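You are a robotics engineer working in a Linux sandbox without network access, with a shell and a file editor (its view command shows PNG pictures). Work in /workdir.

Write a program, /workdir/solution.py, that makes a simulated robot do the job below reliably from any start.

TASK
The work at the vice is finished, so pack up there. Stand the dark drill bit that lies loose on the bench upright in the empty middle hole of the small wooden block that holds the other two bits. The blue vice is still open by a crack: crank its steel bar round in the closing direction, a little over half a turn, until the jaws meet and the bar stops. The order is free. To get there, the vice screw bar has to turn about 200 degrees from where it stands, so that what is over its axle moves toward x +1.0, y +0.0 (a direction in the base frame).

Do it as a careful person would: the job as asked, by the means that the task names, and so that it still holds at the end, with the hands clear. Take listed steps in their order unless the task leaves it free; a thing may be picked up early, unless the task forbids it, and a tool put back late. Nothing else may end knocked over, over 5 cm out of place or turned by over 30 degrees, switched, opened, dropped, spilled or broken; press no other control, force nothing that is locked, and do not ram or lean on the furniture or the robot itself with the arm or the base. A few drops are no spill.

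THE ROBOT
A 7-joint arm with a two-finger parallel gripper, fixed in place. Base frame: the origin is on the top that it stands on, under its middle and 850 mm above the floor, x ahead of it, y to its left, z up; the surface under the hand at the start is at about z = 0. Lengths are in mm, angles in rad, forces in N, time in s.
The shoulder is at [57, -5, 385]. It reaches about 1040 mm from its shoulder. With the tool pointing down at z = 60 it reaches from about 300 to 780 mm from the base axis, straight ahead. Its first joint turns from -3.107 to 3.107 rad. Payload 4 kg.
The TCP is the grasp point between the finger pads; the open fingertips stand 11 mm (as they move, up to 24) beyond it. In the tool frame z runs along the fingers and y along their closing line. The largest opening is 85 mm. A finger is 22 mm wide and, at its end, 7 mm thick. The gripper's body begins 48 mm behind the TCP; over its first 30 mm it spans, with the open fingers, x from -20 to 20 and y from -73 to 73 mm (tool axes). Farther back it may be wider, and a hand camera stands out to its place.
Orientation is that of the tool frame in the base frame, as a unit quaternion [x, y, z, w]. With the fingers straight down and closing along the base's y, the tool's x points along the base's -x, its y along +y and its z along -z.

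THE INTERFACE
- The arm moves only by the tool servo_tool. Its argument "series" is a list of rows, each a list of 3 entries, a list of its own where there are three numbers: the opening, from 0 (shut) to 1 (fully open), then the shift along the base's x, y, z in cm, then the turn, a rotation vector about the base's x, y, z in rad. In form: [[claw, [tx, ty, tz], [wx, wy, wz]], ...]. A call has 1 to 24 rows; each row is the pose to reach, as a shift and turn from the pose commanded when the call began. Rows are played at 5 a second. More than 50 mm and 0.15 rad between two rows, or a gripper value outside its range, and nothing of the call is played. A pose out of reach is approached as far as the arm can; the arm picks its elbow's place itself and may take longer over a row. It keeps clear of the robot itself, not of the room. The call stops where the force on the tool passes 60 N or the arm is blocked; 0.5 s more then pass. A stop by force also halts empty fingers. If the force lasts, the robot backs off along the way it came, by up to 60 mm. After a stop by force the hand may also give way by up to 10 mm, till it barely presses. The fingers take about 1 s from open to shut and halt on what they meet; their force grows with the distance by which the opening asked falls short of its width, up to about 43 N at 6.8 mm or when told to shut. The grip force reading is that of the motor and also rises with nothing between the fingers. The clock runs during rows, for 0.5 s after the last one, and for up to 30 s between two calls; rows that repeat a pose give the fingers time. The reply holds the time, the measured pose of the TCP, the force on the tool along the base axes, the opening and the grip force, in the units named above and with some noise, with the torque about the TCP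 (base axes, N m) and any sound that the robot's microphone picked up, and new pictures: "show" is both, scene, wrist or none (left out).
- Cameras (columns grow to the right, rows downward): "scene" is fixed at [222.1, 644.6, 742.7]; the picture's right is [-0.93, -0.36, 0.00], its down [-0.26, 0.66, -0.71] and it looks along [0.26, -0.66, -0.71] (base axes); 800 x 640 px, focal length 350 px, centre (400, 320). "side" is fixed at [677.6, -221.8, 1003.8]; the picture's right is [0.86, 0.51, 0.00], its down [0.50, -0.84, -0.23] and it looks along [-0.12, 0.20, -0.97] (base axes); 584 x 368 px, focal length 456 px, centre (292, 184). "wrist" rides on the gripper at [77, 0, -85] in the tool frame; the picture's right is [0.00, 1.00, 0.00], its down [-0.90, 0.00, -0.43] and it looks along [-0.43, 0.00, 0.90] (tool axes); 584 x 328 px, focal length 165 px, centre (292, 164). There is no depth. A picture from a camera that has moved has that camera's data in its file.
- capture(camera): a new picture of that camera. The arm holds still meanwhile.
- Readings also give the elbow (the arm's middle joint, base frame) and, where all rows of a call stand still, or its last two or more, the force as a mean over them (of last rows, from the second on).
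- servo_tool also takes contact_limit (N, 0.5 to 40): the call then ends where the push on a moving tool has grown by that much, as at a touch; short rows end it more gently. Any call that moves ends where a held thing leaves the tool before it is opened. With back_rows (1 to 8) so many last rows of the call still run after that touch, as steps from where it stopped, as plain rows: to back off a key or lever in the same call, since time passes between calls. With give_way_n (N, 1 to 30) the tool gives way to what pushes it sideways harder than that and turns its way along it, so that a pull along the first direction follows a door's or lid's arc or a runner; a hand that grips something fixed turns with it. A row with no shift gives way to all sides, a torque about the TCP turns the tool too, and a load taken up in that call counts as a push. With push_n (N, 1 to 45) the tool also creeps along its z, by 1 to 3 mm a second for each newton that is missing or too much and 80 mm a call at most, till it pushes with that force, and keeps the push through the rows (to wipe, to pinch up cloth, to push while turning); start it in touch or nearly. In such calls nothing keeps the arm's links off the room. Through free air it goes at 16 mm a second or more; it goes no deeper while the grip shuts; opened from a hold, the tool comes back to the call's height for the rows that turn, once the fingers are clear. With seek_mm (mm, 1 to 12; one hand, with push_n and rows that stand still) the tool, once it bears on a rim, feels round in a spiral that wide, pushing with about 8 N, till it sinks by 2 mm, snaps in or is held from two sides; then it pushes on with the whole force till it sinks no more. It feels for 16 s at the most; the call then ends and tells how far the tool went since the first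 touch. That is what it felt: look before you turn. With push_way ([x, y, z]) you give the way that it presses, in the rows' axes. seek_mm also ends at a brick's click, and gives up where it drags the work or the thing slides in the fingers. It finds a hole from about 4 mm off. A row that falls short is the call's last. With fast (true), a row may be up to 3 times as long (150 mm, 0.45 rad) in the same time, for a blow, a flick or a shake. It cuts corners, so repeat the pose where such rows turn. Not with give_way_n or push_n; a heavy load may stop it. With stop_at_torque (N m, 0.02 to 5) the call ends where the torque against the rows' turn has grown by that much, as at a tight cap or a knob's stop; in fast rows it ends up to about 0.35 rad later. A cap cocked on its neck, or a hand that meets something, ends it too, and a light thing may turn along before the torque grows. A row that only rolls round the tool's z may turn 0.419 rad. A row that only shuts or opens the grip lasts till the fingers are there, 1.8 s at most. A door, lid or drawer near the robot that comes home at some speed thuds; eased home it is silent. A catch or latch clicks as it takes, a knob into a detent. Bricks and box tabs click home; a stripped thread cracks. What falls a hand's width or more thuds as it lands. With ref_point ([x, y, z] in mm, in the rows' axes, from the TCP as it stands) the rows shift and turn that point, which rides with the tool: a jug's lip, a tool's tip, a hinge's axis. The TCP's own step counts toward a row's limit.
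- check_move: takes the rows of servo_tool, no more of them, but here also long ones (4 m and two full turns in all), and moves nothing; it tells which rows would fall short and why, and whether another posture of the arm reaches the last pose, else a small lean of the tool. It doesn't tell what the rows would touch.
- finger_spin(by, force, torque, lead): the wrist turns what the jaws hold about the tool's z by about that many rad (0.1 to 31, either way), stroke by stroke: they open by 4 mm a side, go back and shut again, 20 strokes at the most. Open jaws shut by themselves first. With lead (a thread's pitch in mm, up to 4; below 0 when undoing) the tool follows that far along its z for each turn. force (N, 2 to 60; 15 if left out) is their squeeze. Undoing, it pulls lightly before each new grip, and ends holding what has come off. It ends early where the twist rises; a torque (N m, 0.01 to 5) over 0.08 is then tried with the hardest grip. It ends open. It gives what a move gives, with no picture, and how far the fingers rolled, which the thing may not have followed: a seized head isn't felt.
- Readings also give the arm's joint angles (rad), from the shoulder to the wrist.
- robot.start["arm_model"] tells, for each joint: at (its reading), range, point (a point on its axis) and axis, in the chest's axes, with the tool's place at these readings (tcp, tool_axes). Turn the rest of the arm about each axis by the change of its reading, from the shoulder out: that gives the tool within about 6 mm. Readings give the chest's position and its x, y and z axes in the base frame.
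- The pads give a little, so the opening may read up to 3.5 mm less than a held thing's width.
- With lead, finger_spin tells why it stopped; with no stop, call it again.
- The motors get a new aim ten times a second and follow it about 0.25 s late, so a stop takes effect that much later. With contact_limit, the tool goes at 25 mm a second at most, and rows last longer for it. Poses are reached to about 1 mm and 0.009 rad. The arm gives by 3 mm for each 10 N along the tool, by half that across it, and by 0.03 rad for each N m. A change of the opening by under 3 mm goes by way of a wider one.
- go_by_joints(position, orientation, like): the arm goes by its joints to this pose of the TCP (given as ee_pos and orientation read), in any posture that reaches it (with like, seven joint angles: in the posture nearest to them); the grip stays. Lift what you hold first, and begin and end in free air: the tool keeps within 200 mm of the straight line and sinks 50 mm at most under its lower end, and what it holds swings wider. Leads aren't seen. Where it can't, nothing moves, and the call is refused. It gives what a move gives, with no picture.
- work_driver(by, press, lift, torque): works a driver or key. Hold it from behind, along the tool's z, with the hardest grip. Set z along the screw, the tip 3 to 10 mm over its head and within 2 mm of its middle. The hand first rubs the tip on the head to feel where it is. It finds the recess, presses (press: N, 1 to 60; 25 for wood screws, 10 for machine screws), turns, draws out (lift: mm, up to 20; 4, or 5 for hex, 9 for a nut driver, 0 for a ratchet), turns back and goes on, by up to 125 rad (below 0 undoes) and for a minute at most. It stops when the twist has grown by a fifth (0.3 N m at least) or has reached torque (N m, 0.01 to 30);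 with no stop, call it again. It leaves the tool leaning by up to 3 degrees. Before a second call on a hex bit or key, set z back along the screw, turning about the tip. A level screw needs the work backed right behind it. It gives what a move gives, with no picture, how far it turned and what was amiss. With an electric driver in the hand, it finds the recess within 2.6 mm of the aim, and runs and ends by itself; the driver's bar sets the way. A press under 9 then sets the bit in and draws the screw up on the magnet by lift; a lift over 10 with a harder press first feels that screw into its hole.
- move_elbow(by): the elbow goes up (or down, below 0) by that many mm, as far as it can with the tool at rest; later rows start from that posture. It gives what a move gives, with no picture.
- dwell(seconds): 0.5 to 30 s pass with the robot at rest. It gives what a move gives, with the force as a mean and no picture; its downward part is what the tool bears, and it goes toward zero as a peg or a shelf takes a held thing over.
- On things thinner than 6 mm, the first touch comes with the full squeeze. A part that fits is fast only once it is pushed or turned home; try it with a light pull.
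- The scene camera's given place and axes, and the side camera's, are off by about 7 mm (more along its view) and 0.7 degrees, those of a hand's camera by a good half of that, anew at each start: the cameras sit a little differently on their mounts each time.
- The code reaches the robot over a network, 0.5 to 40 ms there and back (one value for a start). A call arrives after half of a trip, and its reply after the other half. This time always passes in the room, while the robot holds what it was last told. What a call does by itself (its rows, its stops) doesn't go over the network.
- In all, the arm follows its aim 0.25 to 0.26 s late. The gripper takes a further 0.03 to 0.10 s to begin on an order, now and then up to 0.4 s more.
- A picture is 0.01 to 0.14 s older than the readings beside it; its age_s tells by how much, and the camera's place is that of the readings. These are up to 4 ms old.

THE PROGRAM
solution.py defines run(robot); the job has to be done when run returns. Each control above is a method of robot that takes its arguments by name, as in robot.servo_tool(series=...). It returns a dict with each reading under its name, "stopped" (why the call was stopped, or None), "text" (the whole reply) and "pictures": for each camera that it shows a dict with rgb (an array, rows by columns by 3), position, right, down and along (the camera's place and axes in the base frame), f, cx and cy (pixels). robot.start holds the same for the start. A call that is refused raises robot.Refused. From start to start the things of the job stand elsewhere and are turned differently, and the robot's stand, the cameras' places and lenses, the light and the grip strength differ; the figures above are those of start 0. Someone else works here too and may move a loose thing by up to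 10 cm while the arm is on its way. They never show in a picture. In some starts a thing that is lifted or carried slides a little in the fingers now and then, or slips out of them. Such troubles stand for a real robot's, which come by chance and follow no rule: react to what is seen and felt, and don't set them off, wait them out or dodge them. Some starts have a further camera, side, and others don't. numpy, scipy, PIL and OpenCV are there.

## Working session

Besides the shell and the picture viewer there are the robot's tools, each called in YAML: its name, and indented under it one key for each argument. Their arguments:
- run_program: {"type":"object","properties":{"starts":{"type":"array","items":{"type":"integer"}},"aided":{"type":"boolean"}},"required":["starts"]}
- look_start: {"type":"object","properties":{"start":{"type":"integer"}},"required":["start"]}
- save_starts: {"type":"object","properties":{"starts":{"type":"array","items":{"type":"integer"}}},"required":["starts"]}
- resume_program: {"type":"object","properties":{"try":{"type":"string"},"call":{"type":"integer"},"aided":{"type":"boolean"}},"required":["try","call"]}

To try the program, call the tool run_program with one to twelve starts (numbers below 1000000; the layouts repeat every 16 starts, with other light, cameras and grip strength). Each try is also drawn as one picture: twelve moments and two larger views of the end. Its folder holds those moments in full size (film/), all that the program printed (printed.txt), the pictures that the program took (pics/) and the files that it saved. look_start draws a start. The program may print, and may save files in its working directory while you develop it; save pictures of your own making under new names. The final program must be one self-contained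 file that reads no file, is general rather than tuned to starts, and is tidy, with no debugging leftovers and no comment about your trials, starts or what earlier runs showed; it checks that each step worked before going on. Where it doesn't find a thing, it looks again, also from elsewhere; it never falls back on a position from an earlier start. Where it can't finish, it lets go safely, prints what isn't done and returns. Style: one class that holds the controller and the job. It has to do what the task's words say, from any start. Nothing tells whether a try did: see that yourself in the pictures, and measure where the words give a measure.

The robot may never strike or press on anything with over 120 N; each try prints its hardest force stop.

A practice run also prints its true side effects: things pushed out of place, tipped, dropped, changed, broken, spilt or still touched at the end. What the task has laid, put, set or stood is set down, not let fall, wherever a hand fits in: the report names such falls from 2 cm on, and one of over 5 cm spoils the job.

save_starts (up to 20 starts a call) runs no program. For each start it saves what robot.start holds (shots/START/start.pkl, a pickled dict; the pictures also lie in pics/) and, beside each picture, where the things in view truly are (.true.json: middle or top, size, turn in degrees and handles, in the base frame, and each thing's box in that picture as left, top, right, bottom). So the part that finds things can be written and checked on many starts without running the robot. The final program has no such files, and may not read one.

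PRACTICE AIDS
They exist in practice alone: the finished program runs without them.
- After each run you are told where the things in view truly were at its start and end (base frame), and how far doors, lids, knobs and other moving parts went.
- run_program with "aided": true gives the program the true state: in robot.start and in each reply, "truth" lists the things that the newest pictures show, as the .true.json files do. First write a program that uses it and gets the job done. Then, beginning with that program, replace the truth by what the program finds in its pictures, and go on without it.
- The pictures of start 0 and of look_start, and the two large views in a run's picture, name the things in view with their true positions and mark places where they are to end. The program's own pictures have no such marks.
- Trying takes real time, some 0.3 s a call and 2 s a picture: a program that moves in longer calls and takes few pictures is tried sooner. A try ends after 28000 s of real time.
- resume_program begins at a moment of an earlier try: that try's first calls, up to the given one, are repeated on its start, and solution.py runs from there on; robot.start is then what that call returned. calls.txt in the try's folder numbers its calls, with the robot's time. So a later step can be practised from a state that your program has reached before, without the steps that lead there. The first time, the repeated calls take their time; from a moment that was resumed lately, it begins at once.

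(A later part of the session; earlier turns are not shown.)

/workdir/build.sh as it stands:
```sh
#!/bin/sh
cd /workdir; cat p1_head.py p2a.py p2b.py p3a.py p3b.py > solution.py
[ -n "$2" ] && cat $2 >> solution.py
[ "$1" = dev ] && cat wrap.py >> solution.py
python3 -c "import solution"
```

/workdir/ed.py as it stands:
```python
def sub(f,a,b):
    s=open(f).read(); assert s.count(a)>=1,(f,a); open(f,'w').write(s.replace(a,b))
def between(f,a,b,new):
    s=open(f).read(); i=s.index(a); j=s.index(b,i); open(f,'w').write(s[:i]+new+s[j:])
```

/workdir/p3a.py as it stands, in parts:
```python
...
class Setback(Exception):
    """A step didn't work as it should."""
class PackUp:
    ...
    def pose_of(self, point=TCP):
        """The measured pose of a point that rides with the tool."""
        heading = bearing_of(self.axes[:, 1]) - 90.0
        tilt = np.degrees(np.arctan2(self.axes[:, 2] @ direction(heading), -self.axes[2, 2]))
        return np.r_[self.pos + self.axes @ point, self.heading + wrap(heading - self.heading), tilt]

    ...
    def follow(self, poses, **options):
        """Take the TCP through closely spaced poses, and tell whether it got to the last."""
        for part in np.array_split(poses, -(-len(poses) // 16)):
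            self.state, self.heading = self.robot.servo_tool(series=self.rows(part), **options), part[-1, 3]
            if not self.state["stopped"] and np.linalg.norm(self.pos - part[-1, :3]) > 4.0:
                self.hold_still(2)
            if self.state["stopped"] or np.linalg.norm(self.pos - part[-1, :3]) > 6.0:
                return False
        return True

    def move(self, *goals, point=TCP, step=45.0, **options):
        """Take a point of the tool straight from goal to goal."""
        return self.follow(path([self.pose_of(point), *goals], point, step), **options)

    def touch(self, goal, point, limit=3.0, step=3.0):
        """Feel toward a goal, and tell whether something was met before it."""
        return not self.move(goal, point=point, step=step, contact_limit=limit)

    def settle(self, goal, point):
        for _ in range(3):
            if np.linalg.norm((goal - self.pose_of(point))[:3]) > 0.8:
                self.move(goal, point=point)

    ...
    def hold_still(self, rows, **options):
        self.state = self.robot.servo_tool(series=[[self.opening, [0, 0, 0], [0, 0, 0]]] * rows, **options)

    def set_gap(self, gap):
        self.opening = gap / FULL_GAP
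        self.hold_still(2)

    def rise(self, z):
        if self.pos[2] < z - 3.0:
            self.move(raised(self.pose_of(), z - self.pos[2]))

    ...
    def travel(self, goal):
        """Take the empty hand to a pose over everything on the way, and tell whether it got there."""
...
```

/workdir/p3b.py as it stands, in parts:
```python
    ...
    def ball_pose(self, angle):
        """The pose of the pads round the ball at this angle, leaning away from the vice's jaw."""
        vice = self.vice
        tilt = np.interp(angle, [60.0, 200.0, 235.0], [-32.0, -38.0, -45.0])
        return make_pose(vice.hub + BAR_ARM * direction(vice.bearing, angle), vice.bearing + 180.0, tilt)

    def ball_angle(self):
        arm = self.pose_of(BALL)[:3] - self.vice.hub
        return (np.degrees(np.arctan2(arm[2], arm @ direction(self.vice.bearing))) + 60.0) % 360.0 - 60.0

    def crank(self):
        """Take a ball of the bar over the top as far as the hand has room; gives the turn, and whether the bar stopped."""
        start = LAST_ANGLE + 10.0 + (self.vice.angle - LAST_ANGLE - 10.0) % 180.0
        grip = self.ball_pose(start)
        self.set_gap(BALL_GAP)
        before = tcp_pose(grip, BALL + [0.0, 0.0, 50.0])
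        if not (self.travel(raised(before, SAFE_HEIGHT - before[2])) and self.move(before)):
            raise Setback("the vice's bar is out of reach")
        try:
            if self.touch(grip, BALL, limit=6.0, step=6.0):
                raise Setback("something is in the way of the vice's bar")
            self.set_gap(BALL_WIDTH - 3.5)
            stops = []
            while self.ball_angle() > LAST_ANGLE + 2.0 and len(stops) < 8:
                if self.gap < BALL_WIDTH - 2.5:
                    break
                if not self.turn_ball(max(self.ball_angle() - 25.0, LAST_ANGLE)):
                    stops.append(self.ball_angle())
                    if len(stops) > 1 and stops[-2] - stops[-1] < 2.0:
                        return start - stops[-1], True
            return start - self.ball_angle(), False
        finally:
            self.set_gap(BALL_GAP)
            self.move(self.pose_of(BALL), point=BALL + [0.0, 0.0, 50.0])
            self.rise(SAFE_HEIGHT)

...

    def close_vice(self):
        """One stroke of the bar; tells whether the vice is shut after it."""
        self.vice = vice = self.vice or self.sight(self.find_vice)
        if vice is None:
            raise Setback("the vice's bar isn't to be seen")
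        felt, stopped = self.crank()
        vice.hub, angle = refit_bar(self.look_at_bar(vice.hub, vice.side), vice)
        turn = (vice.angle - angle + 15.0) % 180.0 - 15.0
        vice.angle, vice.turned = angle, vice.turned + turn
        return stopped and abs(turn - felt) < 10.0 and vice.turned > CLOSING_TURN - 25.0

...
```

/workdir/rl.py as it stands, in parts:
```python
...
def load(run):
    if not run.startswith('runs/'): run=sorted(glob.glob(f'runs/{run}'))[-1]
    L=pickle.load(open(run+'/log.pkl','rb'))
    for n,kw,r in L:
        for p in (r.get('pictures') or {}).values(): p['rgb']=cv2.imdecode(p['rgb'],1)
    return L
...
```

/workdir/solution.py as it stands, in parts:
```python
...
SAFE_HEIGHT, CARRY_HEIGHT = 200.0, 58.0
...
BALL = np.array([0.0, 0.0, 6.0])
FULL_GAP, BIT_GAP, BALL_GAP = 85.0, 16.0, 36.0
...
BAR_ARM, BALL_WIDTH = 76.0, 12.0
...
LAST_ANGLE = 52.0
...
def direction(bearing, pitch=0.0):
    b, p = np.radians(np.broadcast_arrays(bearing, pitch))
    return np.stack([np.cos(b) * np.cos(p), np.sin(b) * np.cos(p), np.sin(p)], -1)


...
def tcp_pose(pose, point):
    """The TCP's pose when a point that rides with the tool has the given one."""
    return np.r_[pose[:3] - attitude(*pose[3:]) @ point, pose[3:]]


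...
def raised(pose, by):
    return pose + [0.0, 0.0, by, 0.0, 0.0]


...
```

```bash
cd /workdir && for s in 32 33 35 36; do echo == $s; grep "turn_ball\|crank\|close_vice\|refit_bar\|find_vice" runs/021_start$s/notes.txt | cut -c1-170; done
```

```text
== 32
#46 find_vice {hub=(829.8,200.1,47.0) bearing=-0.19 angle=19.63 turned=0.00}  | p(713.5,305.3,143.8,179.9,-32.3) g85.3 F[-0.6, 0.3, 0.1] q6=0.4  
#56 turn_ball True  | p(749.2,200.0,58.5,179.9,-36.7) g11.9 F[-2.7, -0.8, -1.8] q6=-0.0  
#58 turn_ball True  | p(759.8,199.6,90.2,179.5,-35.7) g11.9 F[-1.8, -0.7, -1.0] q6=0.1  
#60 turn_ball True  | p(782.5,199.3,114.3,180.0,-35.1) g11.9 F[0.3, -2.1, -2.4] q6=0.2  
#62 turn_ball True  | p(811.3,198.8,125.7,179.9,-33.6) g11.9 F[-1.0, -1.6, -2.5] q6=0.4  
#64 turn_ball True  | p(845.1,198.3,124.2,179.8,-32.7) g11.9 F[-2.0, -1.7, -3.1] q6=0.5  
#66 turn_ball True  | p(871.3,198.0,110.8,179.7,-32.0) g11.9 F[-3.8, -2.0, -2.6] q6=0.6  
#69 crank [146.90 False]  | p(846.5,197.7,198.3,179.7,-31.8) g35.9 F[-0.5, -0.4, -1.0] q6=0.6  
#81 refit_bar [(829.8,198.0,47.0) 49.61] 
#81 close_vice False  | p(710.6,310.2,150.5,180.1,-32.9) g35.9 F[0.2, -0.3, 0.6] q6=0.3  
#91 turn_ball True  | p(757.5,197.4,19.9,179.6,-39.2) g12.0 F[1.3, -2.5, -1.5] q6=-0.1  
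#93 turn_ball True  | p(750.4,197.0,51.4,180.0,-37.0) g12.0 F[0.9, -2.3, -1.4] q6=-0.0  
#95 turn_ball False  | p(749.5,196.7,55.8,180.3,-36.6) g12.0 F[-2.6, -3.4, 0.1] q6=-0.0 stopped in row 4: the force on 
#97 turn_ball False  | p(749.0,197.0,59.1,180.0,-36.0) g12.0 F[-3.2, -1.9, -0.5] q6=-0.0 stopped in row 4: the force on 
#99 turn_ball False  | p(748.9,197.2,63.0,180.0,-36.4) g12.2 F[-0.1, -2.8, 0.5] q6=-0.0 stopped in row 4: the force on 
#101 turn_ball False  | p(748.5,196.9,64.8,179.7,-36.1) g12.2 F[-0.3, -1.0, 1.0] q6=-0.0 stopped in row 5: the force on 
#104 crank [59.08 True]  | p(716.6,199.0,200.9,179.7,-36.1) g35.7 F[0.1, 0.2, 0.2] q6=0.2  
#117 refit_bar [(829.8,197.0,47.0) 0.67] 
#117 close_vice False  | p(712.9,307.0,139.2,179.8,-34.4) g35.7 F[0.2, 0.5, 0.2] q6=0.3  
#127 turn_ball False  | p(746.8,197.0,52.5,179.7,-36.9) g12.0 F[-0.7, -2.2, 0.7] q6=-0.1 stopped in row 4: the force on 
#129 turn_ball False  | p(745.9,197.0,56.3,179.7,-36.7) g12.0 F[-1.0, -1.0, 0.0] q6=-0.0 stopped in row 4: the force on 
#131 turn_ball False  | p(745.8,197.0,60.0,179.6,-36.5) g12.0 F[-2.8, -1.1, 1.2] q6=-0.0 stopped in row 5: the force on 
#133 turn_ball False  | p(745.7,196.9,65.9,180.4,-35.9) g12.5 F[0.4, -0.9, 0.5] q6=-0.0 stopped in row 6: the force on 
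#135 turn_ball False  | p(746.7,197.7,75.3,180.4,-35.6) g23.6 F[-0.7, 0.7, -0.6] q6=0.0 stopped in row 5: the held thi 
#137 turn_ball True  | p(762.4,197.3,104.0,179.7,-35.4) g9.1 F[-0.4, -0.4, 0.9] q6=0.1  
#140 crank [39.86 False]  | p(733.0,198.9,199.1,179.8,-35.4) g36.0 F[0.3, 0.3, -0.6] q6=0.2  
#152 refit_bar [(829.8,197.1,47.0) 0.20] 
#152 close_vice False  | p(709.7,307.6,144.0,180.1,-34.0) g36.0 F[-1.1, -0.2, 0.4] q6=0.3  
#162 turn_ball False  | p(748.0,197.2,54.8,179.8,-36.4) g11.9 F[-0.8, 0.7, 1.3] q6=-0.0 stopped in row 5: the force on 
#164 turn_ball False  | p(747.1,197.1,58.2,179.3,-36.4) g11.9 F[-1.9, 2.0, 0.5] q6=-0.0 stopped in row 4: the force on 
#166 turn_ball False  | p(746.8,197.0,61.3,180.1,-36.8) g12.4 F[-1.4, 0.6, 1.1] q6=-0.0 stopped in row 4: the force on 
#168 turn_ball False  | p(746.6,197.1,64.5,179.7,-36.4) g12.4 F[-1.1, 0.6, -0.1] q6=-0.0 stopped in row 5: the force on 
#170 turn_ball False  | p(746.4,197.0,65.2,179.7,-36.1) g12.4 F[1.4, 1.6, -0.2] q6=-0.0 stopped in row 4: the force on 
#173 crank [9.70 True]  | p(716.2,196.3,200.3,179.8,-36.2) g36.5 F[1.0, 0.4, -0.2] q6=0.2  
#186 refit_bar [(829.8,197.1,47.0) 0.24] 
#186 close_vice True  | p(715.3,300.8,135.5,180.2,-33.2) g36.2 F[0.5, -0.5, -0.6] q6=0.3  
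== 33
#47 find_vice {hub=(830.4,199.2,46.1) bearing=-0.24 angle=-159.34 turned=0.00}  | p(719.6,303.8,144.0,179.8,-32.5) g85.2 F[0.3, 0.5, 0.4] q6=0.4  
#56 turn_ball True  | p(751.3,199.7,56.6,179.7,-37.0) g11.8 F[0.2, -0.7, -2.0] q6=-0.0  
#58 turn_ball True  | p(761.5,199.1,88.6,179.7,-35.7) g11.8 F[-0.6, -1.1, -2.3] q6=0.1  
#60 turn_ball True  | p(784.4,198.8,113.4,179.7,-34.9) g11.8 F[1.5, 1.9, -3.1] q6=0.2  
#62 turn_ball True  | p(814.2,198.2,125.1,179.7,-33.4) g11.8 F[-1.6, -1.8, -3.5] q6=0.4  
#64 turn_ball True  | p(846.3,197.9,123.1,180.0,-32.6) g11.8 F[-2.2, -3.2, -1.3] q6=0.5  
#66 turn_ball True  | p(873.4,197.6,109.2,179.5,-31.9) g11.8 F[-4.8, -2.0, -2.0] q6=0.6  
#69 crank [149.21 False]  | p(848.3,198.7,200.0,179.4,-32.0) g35.8 F[-0.1, 0.9, -0.2] q6=0.6  
#82 refit_bar [(830.4,197.0,46.1) 49.89] 
#82 close_vice False  | p(709.2,313.2,150.6,180.1,-32.8) g35.8 F[0.1, -0.1, 0.3] q6=0.4  
#92 turn_ball True  | p(757.1,197.3,15.3,179.7,-38.8) g12.0 F[0.8, -0.4, -1.9] q6=-0.1  
#94 turn_ball True  | p(749.0,196.8,46.5,179.7,-37.3) g12.0 F[3.5, -1.4, -1.6] q6=-0.1  
#96 turn_ball False  | p(747.4,196.7,51.1,180.0,-36.5) g12.0 F[-2.2, -2.9, 0.4] q6=-0.0 stopped in row 4: the force on 
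#98 turn_ball False  | p(746.5,196.7,54.6,180.0,-36.5) g12.0 F[-1.8, -2.1, 0.5] q6=-0.0 stopped in row 5: the force on 
#100 turn_ball False  | p(746.0,196.8,56.8,179.7,-36.0) g12.0 F[-1.6, -2.6, 1.1] q6=-0.0 stopped in row 5: the force on 
#103 crank [54.00 True]  | p(713.0,194.2,201.3,179.7,-36.2) g35.9 F[0.9, 0.0, 0.2] q6=0.2  
#116 refit_bar [(830.4,196.2,46.1) 1.38] 
#116 close_vice True  | p(708.9,307.0,138.6,179.9,-34.3) g35.9 F[-0.6, 0.6, 0.4] q6=0.3  
== 35
#47 find_vice {hub=(779.9,199.4,46.9) bearing=-0.10 angle=19.47 turned=0.00}  | p(666.3,302.6,141.8,180.0,-32.4) g85.0 F[-0.4, 0.0, -0.1] q6=0.2  
#56 turn_ball True  | p(700.0,199.7,57.6,180.0,-36.8) g11.7 F[2.9, 1.3, -2.3] q6=-0.2  
#58 turn_ball True  | p(709.4,199.0,88.2,179.7,-35.9) g11.7 F[0.8, -0.4, -2.2] q6=-0.1  
#60 turn_ball True  | p(731.5,198.9,112.3,179.7,-35.0) g11.7 F[2.9, -0.9, -8.0] q6=0.1  
#62 turn_ball True  | p(761.3,198.4,125.2,180.0,-33.8) g11.7 F[0.1, -2.3, -3.7] q6=0.2  
#64 turn_ball True  | p(792.8,198.2,124.5,179.8,-32.4) g11.7 F[-2.9, -3.5, -2.7] q6=0.3  
#66 turn_ball True  | p(821.4,197.5,110.7,179.8,-31.9) g11.7 F[-4.3, -3.5, -2.0] q6=0.4  
#69 crank [146.75 False]  | p(796.5,197.3,199.4,180.2,-32.0) g36.0 F[-0.6, -0.9, -0.2] q6=0.5  
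#82 refit_bar [(779.9,197.2,46.9) 50.72] 
#82 close_vice False  | p(658.7,310.0,153.2,179.9,-33.0) g36.0 F[0.2, -0.1, -0.1] q6=0.3  
#92 turn_ball True  | p(708.5,197.0,20.5,180.0,-38.8) g12.0 F[0.5, 0.6, -1.4] q6=-0.3  
#94 turn_ball True  | p(701.3,196.7,53.1,180.0,-37.1) g12.0 F[-0.7, 1.1, -1.3] q6=-0.2  
#96 turn_ball False  | p(700.6,196.8,56.1,179.5,-36.5) g12.0 F[-1.4, 1.2, 2.3] q6=-0.1 stopped in row 4: the force on 
#98 turn_ball False  | p(700.3,196.5,57.2,180.1,-37.0) g12.0 F[3.3, 1.4, -0.8] q6=-0.2 stopped in row 5: the force on 
#101 crank [54.87 True]  | p(669.6,197.4,199.3,180.2,-36.8) g35.7 F[0.1, 0.1, -0.1] q6=0.1  
#115 refit_bar [(779.9,196.4,46.9) 0.38] 
#115 close_vice True  | p(660.8,306.6,142.2,180.0,-34.7) g35.7 F[-0.6, -0.1, 0.7] q6=0.2  
== 36
#49 find_vice {hub=(831.0,199.9,47.1) bearing=-0.43 angle=20.95 turned=0.00}  | p(719.4,304.1,136.6,180.0,-32.4) g85.2 F[0.2, -0.2, -0.6] q6=0.3  
#54 crank !Setback("the vice's bar is out of reach")  | p(724.9,207.1,205.2,179.6,-38.1) g36.4 F[1.1, 0.6, -0.1] q6=0.2  
#54 close_vice !Setback("the vice's bar is out of reach")  | p(724.9,207.1,205.2,179.6,-38.1) g36.4 F[1.1, 0.6, -0.1] q6=0.2  
#63 turn_ball True  | p(752.5,199.9,58.0,179.6,-36.8) g12.0 F[0.7, 0.2, -2.5] q6=-0.0  
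#65 turn_ball True  | p(762.7,199.4,89.9,179.5,-35.7) g12.0 F[-5.1, 0.1, 0.9] q6=0.1  
#67 turn_ball True  | p(783.9,199.1,113.2,179.5,-34.6) g12.0 F[-0.5, 0.7, -3.9] q6=0.2  
#69 turn_ball True  | p(815.8,198.6,126.5,179.6,-33.8) g12.0 F[-1.1, 1.8, -3.1] q6=0.4  
#71 turn_ball True  | p(848.6,198.3,124.8,179.6,-32.5) g12.0 F[-0.8, 1.2, 1.2] q6=0.5  
#73 turn_ball True  | p(873.7,198.0,111.9,179.6,-32.3) g12.0 F[-0.5, -0.7, 2.3] q6=0.6  
#76 crank [148.50 False]  | p(846.0,199.6,200.0,179.4,-32.0) g35.6 F[1.0, -0.3, 0.4] q6=0.6  
#88 refit_bar [(831.0,197.7,47.1) 52.10] 
#88 close_vice False  | p(711.9,313.4,150.9,180.4,-33.1) g35.6 F[0.4, -0.1, -0.1] q6=0.3  
#95 crank !Setback("the vice's bar is out of reach")  | p(749.2,201.5,30.7,179.5,-44.3) g35.6 F[0.3, 0.6, 0.9] q6=-0.3  
#95 close_vice !Setback("the vice's bar is out of reach")  | p(749.2,201.5,30.7,179.5,-44.3) g35.6 F[0.3, 0.6, 0.9] q6=-0.3  
#109 turn_ball True  | p(760.0,197.6,17.4,179.4,-39.3) g11.8 F[0.9, -3.2, -1.4] q6=-0.1  
#111 turn_ball True  | p(751.8,197.1,49.5,179.5,-37.1) g11.8 F[-0.5, -3.5, -2.4] q6=-0.1  
#113 turn_ball False  | p(751.2,196.9,53.0,179.6,-37.0) g11.8 F[0.4, -2.6, -0.8] q6=-0.0 stopped in row 4: the force on 
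#115 turn_ball False  | p(750.9,197.1,54.5,179.6,-36.3) g11.8 F[2.4, -1.7, -1.7] q6=-0.0 stopped in row 4: the force on 
#118 crank [54.01 True]  | p(718.1,199.6,202.0,179.8,-36.5) g36.0 F[-0.4, -0.3, 0.4] q6=0.2  
#132 refit_bar [(831.0,197.0,47.1) 0.07] 
#132 close_vice True  | p(712.4,307.3,144.3,180.0,-34.7) g36.0 F[-1.0, -1.4, 0.0] q6=0.3  
```

```bash
cd /workdir && cat rl.py | head -40; python3 - <<'E'
import pickle,numpy as np
L=pickle.load(open('runs/021_start34/log.pkl','rb'))
for i in range(85,106):
    n,kw,r=L[i]
    s=kw.get('series')
    print(i,n,{k:v for k,v in kw.items() if k!='series'},len(s) if s else '', np.round(s[-1][1],2) if s else '',r.get('t'),r.get('ee_pos'),r.get('wrist_force'),r.get('torque'),r.get('finger_gap'),r.get('finger_force'),r.get('stopped'), r.get('sound'))
print(L[94][2]['text'])
E
```

```text
import pickle,cv2,glob,numpy as np
def load(run):
    if not run.startswith('runs/'): run=sorted(glob.glob(f'runs/{run}'))[-1]
    L=pickle.load(open(run+'/log.pkl','rb'))
    for n,kw,r in L:
        for p in (r.get('pictures') or {}).values(): p['rgb']=cv2.imdecode(p['rgb'],1)
    return L
def things(r):
    t=r.get('truth') or []
    if isinstance(t,dict): t=t.get('things',t)
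    return {x['name']:x for x in t}
def shots(L): return [r for n,kw,r in L[1:] if r.get('pictures')]
class Refused(Exception): pass
class End(BaseException): pass
class Replay:
    Refused=Refused
    def __init__(s,L): s.L=L; s.start=L[0][2]; s.i=0
    def __getattr__(s,name):
        def call(**kw):
            s.i+=1
            if s.i>=len(s.L) or s.L[s.i][0]!=name: raise End(f'diverged at {s.i}')
            r=s.L[s.i][2]
            if 'refused' in r: raise Refused(r['refused'])
            return r
        return call
85 servo_tool {} 5 [  2.81 -11.4   -0.14] 114.1 [739.7, 199.7, 200.2] [-0.7, 0.3, 0.3] [0.01, 0.02, -0.01] 36.1 0.0 None None
86 servo_tool {} 4 [  0.22  -0.23 -16.96] 116.2 [741.5, 197.6, 29.5] [-1.5, 0.4, 0.3] [0.0, -0.01, 0.0] 36.1 0.1 None None
87 servo_tool {'contact_limit': 6.0} 9 [ 3.5  -0.01 -3.5 ] 119.4 [777.0, 195.5, -5.7] [0.0, -0.4, 0.1] [0.01, 0.02, -0.01] 36.1 0.1 None None
88 servo_tool {} 2 [0 0 0] 120.8 [777.2, 197.8, -5.7] [-0.9, 2.7, 0.1] [0.02, 0.01, -0.02] 12.0 10.4 None None
89 servo_tool {} 3 [0 0 0] 121.9 [777.2, 197.8, -5.7] [-0.4, 2.0, 0.0] [0.01, -0.04, 0.03] 12.0 10.8 None None
90 servo_tool {'contact_limit': 12.0} 8 [-1.93  0.03  2.67] 124.0 [756.9, 197.2, 20.2] [-0.8, 2.3, -0.5] [0.0, 0.06, 0.01] 12.0 10.6 None None
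91 servo_tool {} 3 [0 0 0] 125.1 [756.9, 197.2, 20.2] [-0.7, 2.8, -0.6] [-0.03, 0.0, -0.01] 12.0 10.6 None None
92 servo_tool {'contact_limit': 12.0} 8 [-0.68  0.04  3.22] 127.2 [749.1, 197.0, 52.1] [-3.6, 1.7, -0.8] [0.02, 0.06, -0.02] 12.0 10.9 None None
93 servo_tool {} 3 [0 0 0] 128.3 [749.1, 197.0, 52.1] [-2.1, 2.7, -2.0] [0.03, 0.05, 0.0] 12.0 10.8 None None
94 servo_tool {'contact_limit': 12.0} 8 [0.69 0.04 3.22] 129.7 [749.3, 197.2, 58.1] [-3.7, 1.8, -0.9] [-0.08, 0.03, -0.01] 12.0 10.3 stopped in row 4: the force on the tool changed by as much as was asked; the commanded pose now lies on the row's line, as far along as the tool got None
95 servo_tool {} 3 [0 0 0] 130.8 [749.3, 197.2, 58.1] [-5.9, -0.4, 1.1] [-0.03, 0.03, -0.08] 12.0 9.7 None None
96 servo_tool {'contact_limit': 12.0} 8 [ 0.87 -0.    3.16] 132.2 [750.2, 197.0, 63.1] [-3.9, 1.3, 0.3] [0.01, 0.05, -0.03] 12.0 10.4 stopped in row 4: the force on the tool changed by as much as was asked; the commanded pose now lies on the row's line, as far along as the tool got None
97 servo_tool {} 3 [0 0 0] 133.3 [749.9, 197.1, 62.0] [2.0, 0.3, 1.0] [0.0, -0.08, -0.03] 12.0 10.6 None None
98 servo_tool {'contact_limit': 12.0} 8 [1.21 0.01 3.19] 135.0 [749.8, 197.1, 67.5] [-0.9, 0.7, 0.5] [-0.03, 0.01, -0.02] 12.4 10.6 stopped in row 6: the force on the tool changed by as much as was asked; the commanded pose now lies on the row's line, as far along as the tool got None
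99 servo_tool {} 3 [0 0 0] 136.2 [749.8, 197.1, 67.3] [0.4, -0.1, 1.9] [0.0, -0.03, 0.01] 12.4 10.6 None None
100 servo_tool {'contact_limit': 12.0} 8 [1.33 0.   3.03] 137.6 [748.7, 196.7, 71.6] [1.2, 0.2, 0.4] [0.01, 0.01, -0.02] 13.4 0.1 stopped in row 5: the force on the tool changed by as much as was asked; the commanded pose now lies on the row's line, as far along as the tool got None
101 servo_tool {} 3 [0 0 0] 138.8 [748.1, 197.3, 70.6] [-0.5, -1.5, -0.7] [0.03, 0.01, 0.01] 7.5 0.1 None None
102 servo_tool {'contact_limit': 12.0} 8 [ 1.49 -0.02  3.05] 140.9 [763.1, 197.2, 101.6] [-0.4, 0.3, -0.8] [0.02, -0.03, -0.02] 7.5 0.1 None None
103 servo_tool {} 2 [0 0 0] 142.2 [763.2, 197.2, 101.6] [0.3, -0.1, -1.2] [0.0, -0.01, -0.02] 36.7 0.1 None None
104 servo_tool {} 2 [-2.87 -0.01  4.09] 143.1 [732.1, 196.6, 143.0] [-0.2, 0.3, -0.4] [0.03, -0.04, -0.01] 36.4 0.0 None None
105 servo_tool {} 2 [0.  0.  5.7] 144.0 [731.6, 196.4, 197.8] [-0.8, -0.7, -0.8] [0.0, -0.01, 0.02] 36.4 0.1 None None
t: 129.7
ee_pos: [749.3, 197.2, 58.1]
orientation: [0.949, -0.001, 0.315, -0.001]
wrist_force: [-3.7, 1.8, -0.9]
torque: [-0.08, 0.03, -0.01]
finger_gap: 12.0
finger_force: 10.3
joint angles: [0.564, 1.126, 0.337, 1.492, 0.227, -0.033, -0.738]
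elbow: [384.3, 197.6, 564.1]
joints allow a turn about the tool's z of: [4.189, -6.109]
chest position: [-0.1, -0.1, 384.8]
chest axes: [[1.0, 0.0, 0.0], [0.0, 1.0, 0.0], [0.0, 0.0, 1.0]]
stopped in row 4: the force on the tool changed by as much as was asked; the commanded pose now lies on the row's line, as far along as the tool got
```

```bash
cd /workdir && cat > raw.py <<'E'
import pickle,numpy as np,sys
L=pickle.load(open(f'runs/{sys.argv[1]}/log.pkl','rb'))
for i in range(int(sys.argv[2]),int(sys.argv[3])+1):
    n,kw,r=L[i]
    s=kw.get('series')
    print(i,n[:6],{k:v for k,v in kw.items() if k not in('series','like','orientation')} or '',len(s) if s else '', np.round(s[-1][1],1) if s else '',r.get('t'),r.get('ee_pos'),r.get('wrist_force'),r.get('finger_gap'),np.round(r.get('joint angles',[]),1),(r.get('stopped') or '')[:40], r['text'].split('\n')[-1][:150] if n!='servo_tool' or 'chest axes' not in r['text'].split('\n')[-1] and not r.get('stopped') else '')
E
python3 raw.py 021_start36 48 60; python3 raw.py 021_start36 88 106; grep -n "out of reach" runs/021_start38/notes.txt | cut -c1-150
```

```text
48 servo_  5 [-1.7 10.  -3.9] 70.5 [719.4, 304.3, 136.8] [0.2, 0.3, 0.6] 85.2 [ 0.7  1.   0.2  1.3  0.3  0.4 -0.9]  
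49 servo_ {'show': 'wrist'} 1 [0 0 0] 71.2 [719.4, 304.1, 136.6] [0.2, -0.2, -0.6] 85.2 [ 0.7  1.   0.2  1.3  0.3  0.3 -0.9]  
50 servo_  2 [0 0 0] 74.4 [719.4, 304.1, 136.6] [0.4, -0.9, 0.4] 36.4 [ 0.7  1.   0.2  1.3  0.3  0.3 -0.9]  
51 check_  6 [  0.6 -10.3   6.3] None None None None []  every row is in reach
52 check_  6 [  0.6 -10.3   6.3] None None None None []  every row is in reach
53 servo_  6 [  0.6 -10.3   6.3] 76.2 [724.7, 206.6, 205.4] [0.0, -0.2, 0.3] 36.4 [ 0.6  0.8  0.3  1.6  0.4  0.2 -0.8]  
54 servo_  2 [0 0 0] 77.1 [724.9, 207.1, 205.2] [1.1, 0.6, -0.1] 36.4 [ 0.6  0.8  0.3  1.6  0.4  0.2 -0.8]  
55 servo_  2 [0 0 0] 78.0 [724.9, 207.2, 205.4] [0.0, 0.5, -0.2] 36.4 [ 0.6  0.8  0.3  1.6  0.4  0.2 -0.8]  
56 check_  3 [ 0.1 -0.6 -0.5] None None None None []  every row is in reach
57 check_  3 [ 0.1 -0.6 -0.5] None None None None []  every row is in reach
58 servo_  3 [ 0.1 -0.6 -0.5] 79.2 [726.8, 198.1, 198.5] [-0.2, 0.3, -0.1] 36.4 [ 0.6  0.8  0.3  1.6  0.4  0.1 -0.8]  
59 servo_  3 [ -0.1   0.3 -13.5] 81.1 [724.9, 201.7, 62.8] [-0.5, -0.2, -0.2] 36.4 [ 0.7  1.1  0.4  1.6  0.3 -0.1 -0.9]  
60 servo_ {'contact_limit': 6.0} 9 [ 3.1 -0.1 -3.8] 84.3 [756.7, 198.1, 26.3] [0.2, 0.3, -0.4] 36.4 [ 0.6  1.2  0.4  1.5  0.3 -0.1 -0.8]  
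88 servo_ {'show': 'wrist'} 1 [0 0 0] 118.2 [711.9, 313.4, 150.9] [0.4, -0.1, -0.1] 35.6 [ 0.7  1.   0.3  1.4  0.3  0.3 -0.8]  
89 servo_  2 [0.  0.  4.9] 119.2 [711.9, 312.4, 200.6] [0.3, -0.8, 0.1] 35.6 [ 0.7  0.9  0.3  1.3  0.3  0.4 -0.8]  
90 servo_  2 [0 0 0] 120.2 [712.2, 312.4, 200.6] [-0.1, 0.8, -0.7] 35.6 [ 0.7  0.9  0.3  1.3  0.3  0.4 -0.8]  
91 check_  5 [  3.3 -11.4  -0.1] None None None None []  every row is in reach
92 check_  5 [  3.3 -11.4  -0.1] None None None None []  every row is in reach
93 servo_  5 [  3.3 -11.4  -0.1] 122.0 [744.4, 199.4, 200.0] [0.1, -0.6, 0.3] 35.6 [ 0.7  0.9  0.5  1.6  0.3 -0.  -0.8]  
94 servo_  4 [  0.1  -0.1 -17.3] 123.5 [749.0, 201.5, 30.2] [0.8, -1.2, 0.2] 35.6 [ 0.7  1.3  0.6  1.6  0.1 -0.3 -0.9]  
95 servo_  2 [0 0 0] 124.4 [749.2, 201.5, 30.7] [0.3, 0.6, 0.9] 35.6 [ 0.7  1.3  0.6  1.6  0.1 -0.3 -0.9]  
96 servo_  4 [ 0.   0.  16.9] 126.5 [748.1, 198.9, 199.7] [-0.2, 0.6, 0.7] 35.6 [ 0.7  0.9  0.5  1.6  0.2 -0.  -0.8]  
97 servo_  2 [0 0 0] 128.2 [748.2, 199.1, 200.8] [-0.6, -0.3, -0.4] 35.6 [ 0.7  0.9  0.5  1.6  0.3 -0.  -0.8]  
98 servo_  2 [0.  0.  5.9] 129.1 [747.2, 200.0, 256.2] [0.4, 0.1, -0.3] 35.6 [ 0.7  0.8  0.4  1.6  0.3  0.1 -0.7]  
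99 servo_  2 [0 0 0] 130.0 [747.5, 199.9, 256.2] [0.2, 0.5, -0.2] 35.6 [ 0.7  0.8  0.4  1.6  0.3  0.1 -0.7]  
100 go_by_ {'position': [531.490539471336, 141.48429754735412, 260.0]}   133.3 [531.6, 140.9, 260.2] [0.0, 0.0, -0.1] 35.6 [ 0.1  0.6 -0.2  1.6  0.1  1.  -0.2]  chest axes: [[1.0, 0.0, 0.0], [0.0, 1.0, 0.0], [0.0, 0.0, 1.0]]
101 check_  10 [21.4  5.7 -6. ] None None None None []  every row is in reach
102 servo_  10 [21.4  5.7 -6. ] 136.0 [749.0, 200.6, 200.1] [-0.5, 0.1, -0.1] 35.6 [ 0.7  0.9  0.5  1.6  0.3 -0.  -0.8]  
103 servo_  2 [0 0 0] 136.9 [749.3, 200.7, 199.9] [-1.2, 0.7, -0.3] 35.6 [ 0.7  0.9  0.5  1.6  0.3 -0.  -0.8]  
104 servo_  4 [ -0.4  -0.2 -17.3] 138.5 [740.1, 195.8, 25.3] [0.1, 0.1, 0.1] 35.6 [ 0.8  1.3  0.6  1.6  0.2 -0.3 -0.9]  
105 servo_  2 [0 0 0] 139.4 [740.2, 195.8, 25.6] [0.0, 0.5, 0.4] 35.6 [ 0.8  1.3  0.6  1.6  0.2 -0.3 -0.9]  
106 servo_ {'contact_limit': 6.0} 9 [ 4.   0.2 -3.4] 142.1 [780.9, 198.0, -8.4] [-0.6, 0.1, 0.2] 35.6 [ 0.7  1.4  0.5  1.4  0.2 -0.2 -0.9]  
12:#56 crank !Setback("the vice's bar is out of reach")  | p(673.9,190.9,199.4,179.7,-37.8) g36.0 F[-0.1, -0.3, -1.0] q6=0.0  
13:#56 close_vice !Setback("the vice's bar is out of reach")  | p(673.9,190.9,199.4,179.7,-37.8) g36.0 F[-0.1, -0.3, -1.0] q6=0.0  
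```

```bash
cd /workdir && python3 - <<'E'
from ed import *
between('p3b.py','    def crank(self):','    def close_vice(self):','''    def holds_ball(self):
        return abs(self.gap - BALL_WIDTH) < 2.0

    def crank(self):
        """Take a ball of the bar as far as the hand has room; gives the turn, and whether the bar stopped."""
        start = LAST_ANGLE + 10.0 + (self.vice.angle - LAST_ANGLE - 10.0) % 180.0
        grip = self.ball_pose(start)
        self.set_gap(BALL_GAP)
        before = tcp_pose(grip, BALL + [0.0, 0.0, 50.0])
        if not (self.travel(raised(before, SAFE_HEIGHT - before[2])) and self.move(before)):
            raise Setback("the vice's bar is out of reach")
        try:
            if self.touch(grip, BALL, limit=6.0, step=6.0):
                raise Setback("something is in the way of the vice's bar")
            self.settle(grip, BALL)
            self.set_gap(BALL_WIDTH - 4.5)
            for _ in range(15):
                if self.ball_angle() < LAST_ANGLE + 2.0 or not self.holds_ball():
                    break
                if not self.turn_ball(25.0, limit=9.0) and not self.turn_ball(5.0, limit=7.0):
                    return start - self.ball_angle(), self.holds_ball()
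            return start - self.ball_angle(), False
        finally:
            self.set_gap(BALL_GAP)
            self.move(self.pose_of(BALL), point=BALL + [0.0, 0.0, 50.0])
            self.rise(SAFE_HEIGHT)

    def turn_ball(self, by, limit):
        """One piece of the arc, easing off whatever force doesn't act along it; tells whether it went freely."""
        self.hold_still(3)
        angle, force = self.ball_angle(), np.array(self.state["wrist_force"])
        along = direction(self.vice.bearing, angle - 90.0)
        shift = self.pose_of(BALL)[:3] - self.ball_pose(angle)[:3] + 0.15 * (force - along * (force @ along))
        angles = np.linspace(angle, max(angle - by, LAST_ANGLE), 9)[1:]
        arc = [tcp_pose(self.ball_pose(a) + np.r_[shift, 0.0, 0.0], BALL) for a in angles]
        return self.follow(np.array(arc), contact_limit=limit)

''')
sub('p3a.py','np.linalg.norm(self.pos - part[-1, :3]) > 6.0','np.linalg.norm(self.pos - part[-1, :3]) > 10.0')
E
cat ed.py; cat > xvice.py <<'E'

PackUp.stand_bit = lambda self: True
E
./build.sh dev xvice.py; grep -n "def close_vice" -B3 -A3 solution.py
```

```text
def sub(f,a,b):
    s=open(f).read(); assert s.count(a)>=1,(f,a); open(f,'w').write(s.replace(a,b))
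def between(f,a,b,new):
    s=open(f).read(); i=s.index(a); j=s.index(b,i); open(f,'w').write(s[:i]+new+s[j:])
872-        arc = [tcp_pose(self.ball_pose(a) + np.r_[shift, 0.0, 0.0], BALL) for a in angles]
873-        return self.follow(np.array(arc), contact_limit=limit)
874-
875:    def close_vice(self):
876-        """One stroke of the bar; tells whether the vice is shut after it."""
877-        self.vice = vice = self.vice or self.sight(self.find_vice)
878-        if vice is None:
```

run_program:
  starts: [34,32,36]

```text
start 34: the program ran to its end; ended at 149 s after 118 calls; force stops 0; side effects: none; picture: runs/022_start34/film.png
truly, at the start (base frame, mm): medium drill bit middle [651.0, -28.0, 3.0], turned 180.0 degrees; bit block slot top [689.0, -494.0, 7.0], turned 8.0 degrees; vice screw bar middle [830.0, 198.0, 46.0], turned to 200.0 degrees (shut 0.0, open 200.0); timber batten middle [520.0, 50.0, 20.0], turned -178.0 degrees; marked pine block middle [500.0, -140.0, 18.0], turned -176.0 degrees
truly, at the end (base frame, mm): medium drill bit middle [651.0, -28.0, 3.0], turned 180.0 degrees; bit block slot top [689.0, -494.0, 7.0], turned 8.0 degrees; vice screw bar middle [830.0, 195.0, 46.0], turned to -0.0 degrees (shut 0.0, open 200.0); vice jaw middle [830.0, 120.0, 70.0], slid to -0.0 (shut 0.0, open 80.0); timber batten middle [520.0, 50.0, 20.0], turned -178.0 degrees
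truly, parts that move: vice screw bar turns from 0 (shut) to 200 (open) degrees: 200 at the start, -0 to 200 on the way, -0 at the end; vice jaw slides from 0 (shut) to 80 (open) mm: 3.3 at the start, 0 to 3.3 on the way, -0 at the end
The vice is shut.
The bit stands in its hole.

start 32: the program ran to its end; ended at 156 s after 116 calls; force stops 0; side effects: none; picture: runs/022_start32/film.png
truly, at the start (base frame, mm): medium drill bit middle [651.0, -28.0, 3.0], turned 180.0 degrees; bit block slot top [574.0, -346.0, 7.0], turned 117.0 degrees; vice screw bar middle [830.0, 198.0, 46.0], turned to 200.0 degrees (shut 0.0, open 200.0); timber batten middle [520.0, 50.0, 20.0], turned -178.0 degrees; vice jaw middle [830.0, 124.0, 70.0], slid to 3.3 (shut 0.0, open 80.0); marked pine block middle [500.0, -140.0, 18.0], turned -176.0 degrees
truly, at the end (base frame, mm): medium drill bit middle [651.0, -28.0, 3.0], turned 180.0 degrees; bit block slot top [574.0, -346.0, 7.0], turned 117.0 degrees; vice screw bar middle [830.0, 195.0, 46.0], turned to -0.0 degrees (shut 0.0, open 200.0); vice jaw middle [830.0, 120.0, 70.0], slid to -0.0 (shut 0.0, open 80.0); timber batten middle [520.0, 50.0, 20.0], turned -178.0 degrees
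truly, parts that move: vice screw bar turns from 0 (shut) to 200 (open) degrees: 200 at the start, 0 to 200.6 on the way, -0 at the end; vice jaw slides from 0 (shut) to 80 (open) mm: 3.3 at the start, 0 to 3.3 on the way, -0 at the end
The vice is shut.
The bit stands in its hole.

start 36: the program ran to its end; ended at 159 s after 126 calls; force stops 0; side effects: none; picture: runs/022_start36/film.png
truly, at the start (base frame, mm): medium drill bit middle [651.0, -28.0, 3.0], turned 180.0 degrees; bit block slot top [488.0, -264.0, 7.0], turned -164.0 degrees; vice screw bar middle [830.0, 198.0, 46.0], turned to 200.0 degrees (shut 0.0, open 200.0); timber batten middle [520.0, 50.0, 20.0], turned -178.0 degrees
truly, at the end (base frame, mm): medium drill bit middle [651.0, -28.0, 3.0], turned 180.0 degrees; bit block slot top [488.0, -264.0, 7.0], turned -164.0 degrees; vice screw bar middle [830.0, 195.0, 46.0], turned to -0.0 degrees (shut 0.0, open 200.0); vice jaw middle [830.0, 120.0, 70.0], slid to -0.0 (shut 0.0, open 80.0); timber batten middle [520.0, 50.0, 20.0], turned -178.0 degrees
truly, parts that move: vice screw bar turns from 0 (shut) to 200 (open) degrees: 200 at the start, -0 to 200 on the way, -0 at the end; vice jaw slides from 0 (shut) to 80 (open) mm: 3.3 at the start, 0 to 3.3 on the way, -0 at the end
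The vice is shut.
The bit stands in its hole.
```

```bash
cd /workdir && for s in 34 32 36; do echo == $s; grep "turn_ball\|crank\|refit_bar" runs/022_start$s/notes.txt | cut -c1-150 | sed 's/stopped in row/sr/; s/: the force on//'; done; python3 - <<'E'
import pickle
for s in (34,32,36):
    L=pickle.load(open(f'runs/022_start{s}/log.pkl','rb'))
    print([r.get('finger_force') for n,k,r in L[55:100:4]])
E
```

```text
== 34
#58 turn_ball True  | p(751.4,200.0,53.0,180.2,-37.0) g11.9 F[2.7, 0.4, -0.9] q6=-0.0  
#60 turn_ball True  | p(760.6,199.3,85.8,179.8,-36.1) g11.9 F[1.9, -1.5, -3.0] q6=0.1  
#62 turn_ball True  | p(781.3,199.1,109.9,180.2,-34.8) g11.9 F[2.3, 0.1, -7.7] q6=0.2  
#64 turn_ball True  | p(812.2,198.6,124.2,179.9,-33.4) g11.9 F[0.4, -2.6, -6.7] q6=0.4  
#66 turn_ball True  | p(845.0,198.2,123.3,180.1,-32.8) g11.9 F[-2.2, -3.7, -2.8] q6=0.5  
#68 turn_ball True  | p(873.4,198.0,109.7,180.1,-32.3) g11.9 F[-5.5, -3.3, -3.0] q6=0.6  
#71 crank [149.54 False]  | p(846.9,199.5,199.9,180.1,-32.4) g35.9 F[0.1, 0.4, 0.0] q6=0.6  
#83 refit_bar [(830.5,198.1,45.7) 48.54] 
#95 turn_ball True  | p(757.0,197.6,18.3,179.8,-38.5) g12.0 F[-2.3, -0.5, -2.7] q6=-0.1  
#97 turn_ball True  | p(749.3,197.1,51.7,180.1,-37.1) g12.0 F[-4.7, -1.5, -1.9] q6=-0.1  
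#99 turn_ball False  | p(749.2,197.0,53.2,180.3,-37.1) g12.0 F[-2.8, -0.3, -3.3] q6=-0.1 sr 3 
#101 turn_ball False  | p(749.2,197.0,53.2,180.2,-37.1) g12.0 F[-2.0, -0.1, -1.8] q6=-0.1 sr 6 
#104 crank [50.56 True]  | p(716.7,195.5,200.2,180.3,-37.1) g35.8 F[-0.3, -0.5, -0.4] q6=0.1  
#117 refit_bar [(830.5,197.5,45.7) 1.77] 
== 32
#58 turn_ball True  | p(750.2,199.7,57.3,179.7,-36.8) g11.9 F[-0.3, -0.7, -2.2] q6=-0.0  
#60 turn_ball True  | p(760.6,199.4,89.5,179.6,-35.5) g11.9 F[-1.8, -1.7, -1.8] q6=0.1  
#62 turn_ball True  | p(782.0,199.0,113.4,180.0,-34.9) g11.9 F[1.4, -1.4, -2.6] q6=0.2  
#64 turn_ball True  | p(812.8,198.6,125.8,180.0,-33.7) g11.9 F[-1.3, -3.6, -1.4] q6=0.4  
#66 turn_ball True  | p(844.7,198.4,124.6,179.8,-32.7) g11.9 F[-2.3, -1.2, -2.0] q6=0.5  
#68 turn_ball True  | p(871.7,197.9,111.1,180.0,-32.0) g11.9 F[-3.1, -3.2, -1.3] q6=0.6  
#71 crank [147.64 False]  | p(848.1,199.2,200.2,179.9,-32.0) g36.0 F[1.0, 0.1, 0.4] q6=0.6  
#83 refit_bar [(829.8,197.9,46.9) 50.79] 
#93 turn_ball True  | p(756.9,197.4,18.4,180.1,-39.2) g11.8 F[-0.8, 0.0, -2.8] q6=-0.1  
#95 turn_ball True  | p(749.5,196.9,51.0,179.9,-37.2) g11.8 F[-1.8, -1.0, -1.6] q6=-0.1  
#97 turn_ball False  | p(749.4,197.1,52.1,179.8,-37.1) g11.8 F[-1.5, 0.3, -0.1] q6=-0.0 sr 3 
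#99 turn_ball False  | p(749.4,197.1,52.3,179.7,-37.0) g11.8 F[0.3, -1.0, -0.1] q6=-0.0 sr 6 
#102 crank [51.25 True]  | p(718.6,198.6,200.5,180.0,-36.6) g36.0 F[0.2, -0.1, 0.3] q6=0.2  
#115 refit_bar [(829.8,197.0,46.9) -0.00] 
== 36
#64 turn_ball True  | p(749.8,200.2,60.5,179.8,-37.1) g12.0 F[-2.8, -0.4, -1.4] q6=-0.0  
#66 turn_ball True  | p(760.1,199.4,90.4,179.8,-36.0) g12.0 F[-6.7, -2.3, 1.0] q6=0.1  
#68 turn_ball True  | p(784.2,199.0,115.5,179.8,-34.7) g12.0 F[-2.0, -3.4, -0.3] q6=0.2  
#70 turn_ball True  | p(814.2,198.6,127.4,180.4,-33.0) g12.0 F[-2.4, -1.8, -1.0] q6=0.4  
#72 turn_ball True  | p(846.8,198.3,125.3,179.6,-32.9) g12.0 F[-1.8, -1.9, -2.6] q6=0.5  
#74 turn_ball True  | p(872.7,197.7,112.3,180.1,-31.9) g12.0 F[-4.0, -2.2, -1.6] q6=0.6  
#77 crank [146.30 False]  | p(847.2,199.3,200.2,180.0,-31.9) g35.7 F[-0.3, -0.8, 0.2] q6=0.6  
#90 refit_bar [(830.6,197.7,46.9) 50.09] 
#103 turn_ball True  | p(757.2,197.6,18.1,180.1,-39.2) g12.0 F[-0.5, 0.6, -2.2] q6=-0.1  
#105 turn_ball True  | p(749.5,197.0,51.1,179.7,-37.1) g12.0 F[-3.7, -0.9, -1.7] q6=-0.0  
#107 turn_ball False  | p(749.3,196.9,52.4,180.2,-36.7) g12.0 F[-2.5, -1.7, -4.2] q6=-0.0 sr 3 
#109 turn_ball False  | p(749.2,196.9,52.4,179.7,-37.3) g12.0 F[0.3, 0.2, -3.3] q6=-0.1 sr 4 
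#112 crank [50.63 True]  | p(717.6,198.5,201.4,179.8,-37.3) g36.3 F[0.4, 0.4, 0.4] q6=0.1  
#125 refit_bar [(830.6,196.9,46.9) 0.53] 
[0.0, 12.3, 12.1, 11.9, 0.0, 0.1, 0.1, 0.0, None, 0.2, 15.5, 16.1]
[0.1, 12.1, 12.4, 12.4, 0.0, 0.1, 0.2, 0.1, None, 12.5, 12.6, 12.2]
[None, 0.1, 17.6, 17.8, 17.5, 0.1, None, None, None, 0.1, 0.1, 0.1]
```

```bash
cd /workdir && for f in p1_head.py p2a.py p2b.py p3a.py p3b.py; do awk -v f=$f 'length>120{print f":"NR": "$0}' $f; done; ./build.sh; python3 -m pyflakes solution.py 2>&1 | head; python3 - <<'E'
import ast,re
s=open('/workdir/solution.py').read()
t=ast.parse(s)
names=set()
for n in ast.walk(t):
    if isinstance(n,(ast.FunctionDef,ast.ClassDef)): names.add(n.name)
for n in t.body:
    if isinstance(n,ast.Assign):
        for x in ast.walk(n.targets[0]):
            if isinstance(x,ast.Name): names.add(x.id)
print([n for n in names if len(re.findall(r'\b'+n+r'\b',s))<2])
for f in ast.walk(t):
    if isinstance(f,ast.FunctionDef):
        st={x.id for x in ast.walk(f) if isinstance(x,ast.Name) and isinstance(x.ctx,ast.Store)}|{a.arg for a in f.args.args}
        ld={x.id for x in ast.walk(f) if isinstance(x,ast.Name) and isinstance(x.ctx,ast.Load)}
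        if st-ld-{'_','self'}: print(f.name,st-ld-{'_'})
E
```

```text
p2a.py:26:         rgb=rgb, tones=np.dstack(tones + [np.zeros_like(clear), clear]), f=picture["f"], centre=np.array([picture["cx"], picture["cy"]]) - 0.5,
p2b.py:46:             across = unit(np.cross(along, view.pos - middle)) * np.linalg.norm(view.pos - middle, axis=1)[:, None] / view.f
p2b.py:48:             values = sample(view, points[:, :, None] + across[:, None, None] * np.array([-2.0, -0.7, 0.7, 2.0])[:, None])
p2b.py:235:     cuts = sample(view, stripe[:, None] + np.outer([-7.0, -2.0, -1.0, 0.0, 1.0, 2.0, 7.0], np.cross(UP, away)))[..., GREY]
p2b.py:251:     pixel = unit(outward - ray * (outward * ray).sum(-1, keepdims=True)) * np.linalg.norm(points - view.pos, axis=-1, keepdims=True) / view.f
p3b.py:168:             views = self.look_at(self.offcut.top, bearing_of(self.offcut.top) + 120.0, [(-30.0, 60.0, 260.0), (-30.0, -60.0, 260.0)])
p3b.py:181:                 choices.append((cost, edge + (OVERHANG - BIT_LENGTH / 2.0) * direction(bearing) + BIT_RADIUS * UP, bearing))
p3b.py:201:         left, right = (self.ground(pinch[:3] + way * np.outer(np.arange(6.0, 27.0, 4.0), aside)).mean() for way in (1, -1))
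python3.13: No module named pyflakes
['__init__']
find_blue {'green'}
```

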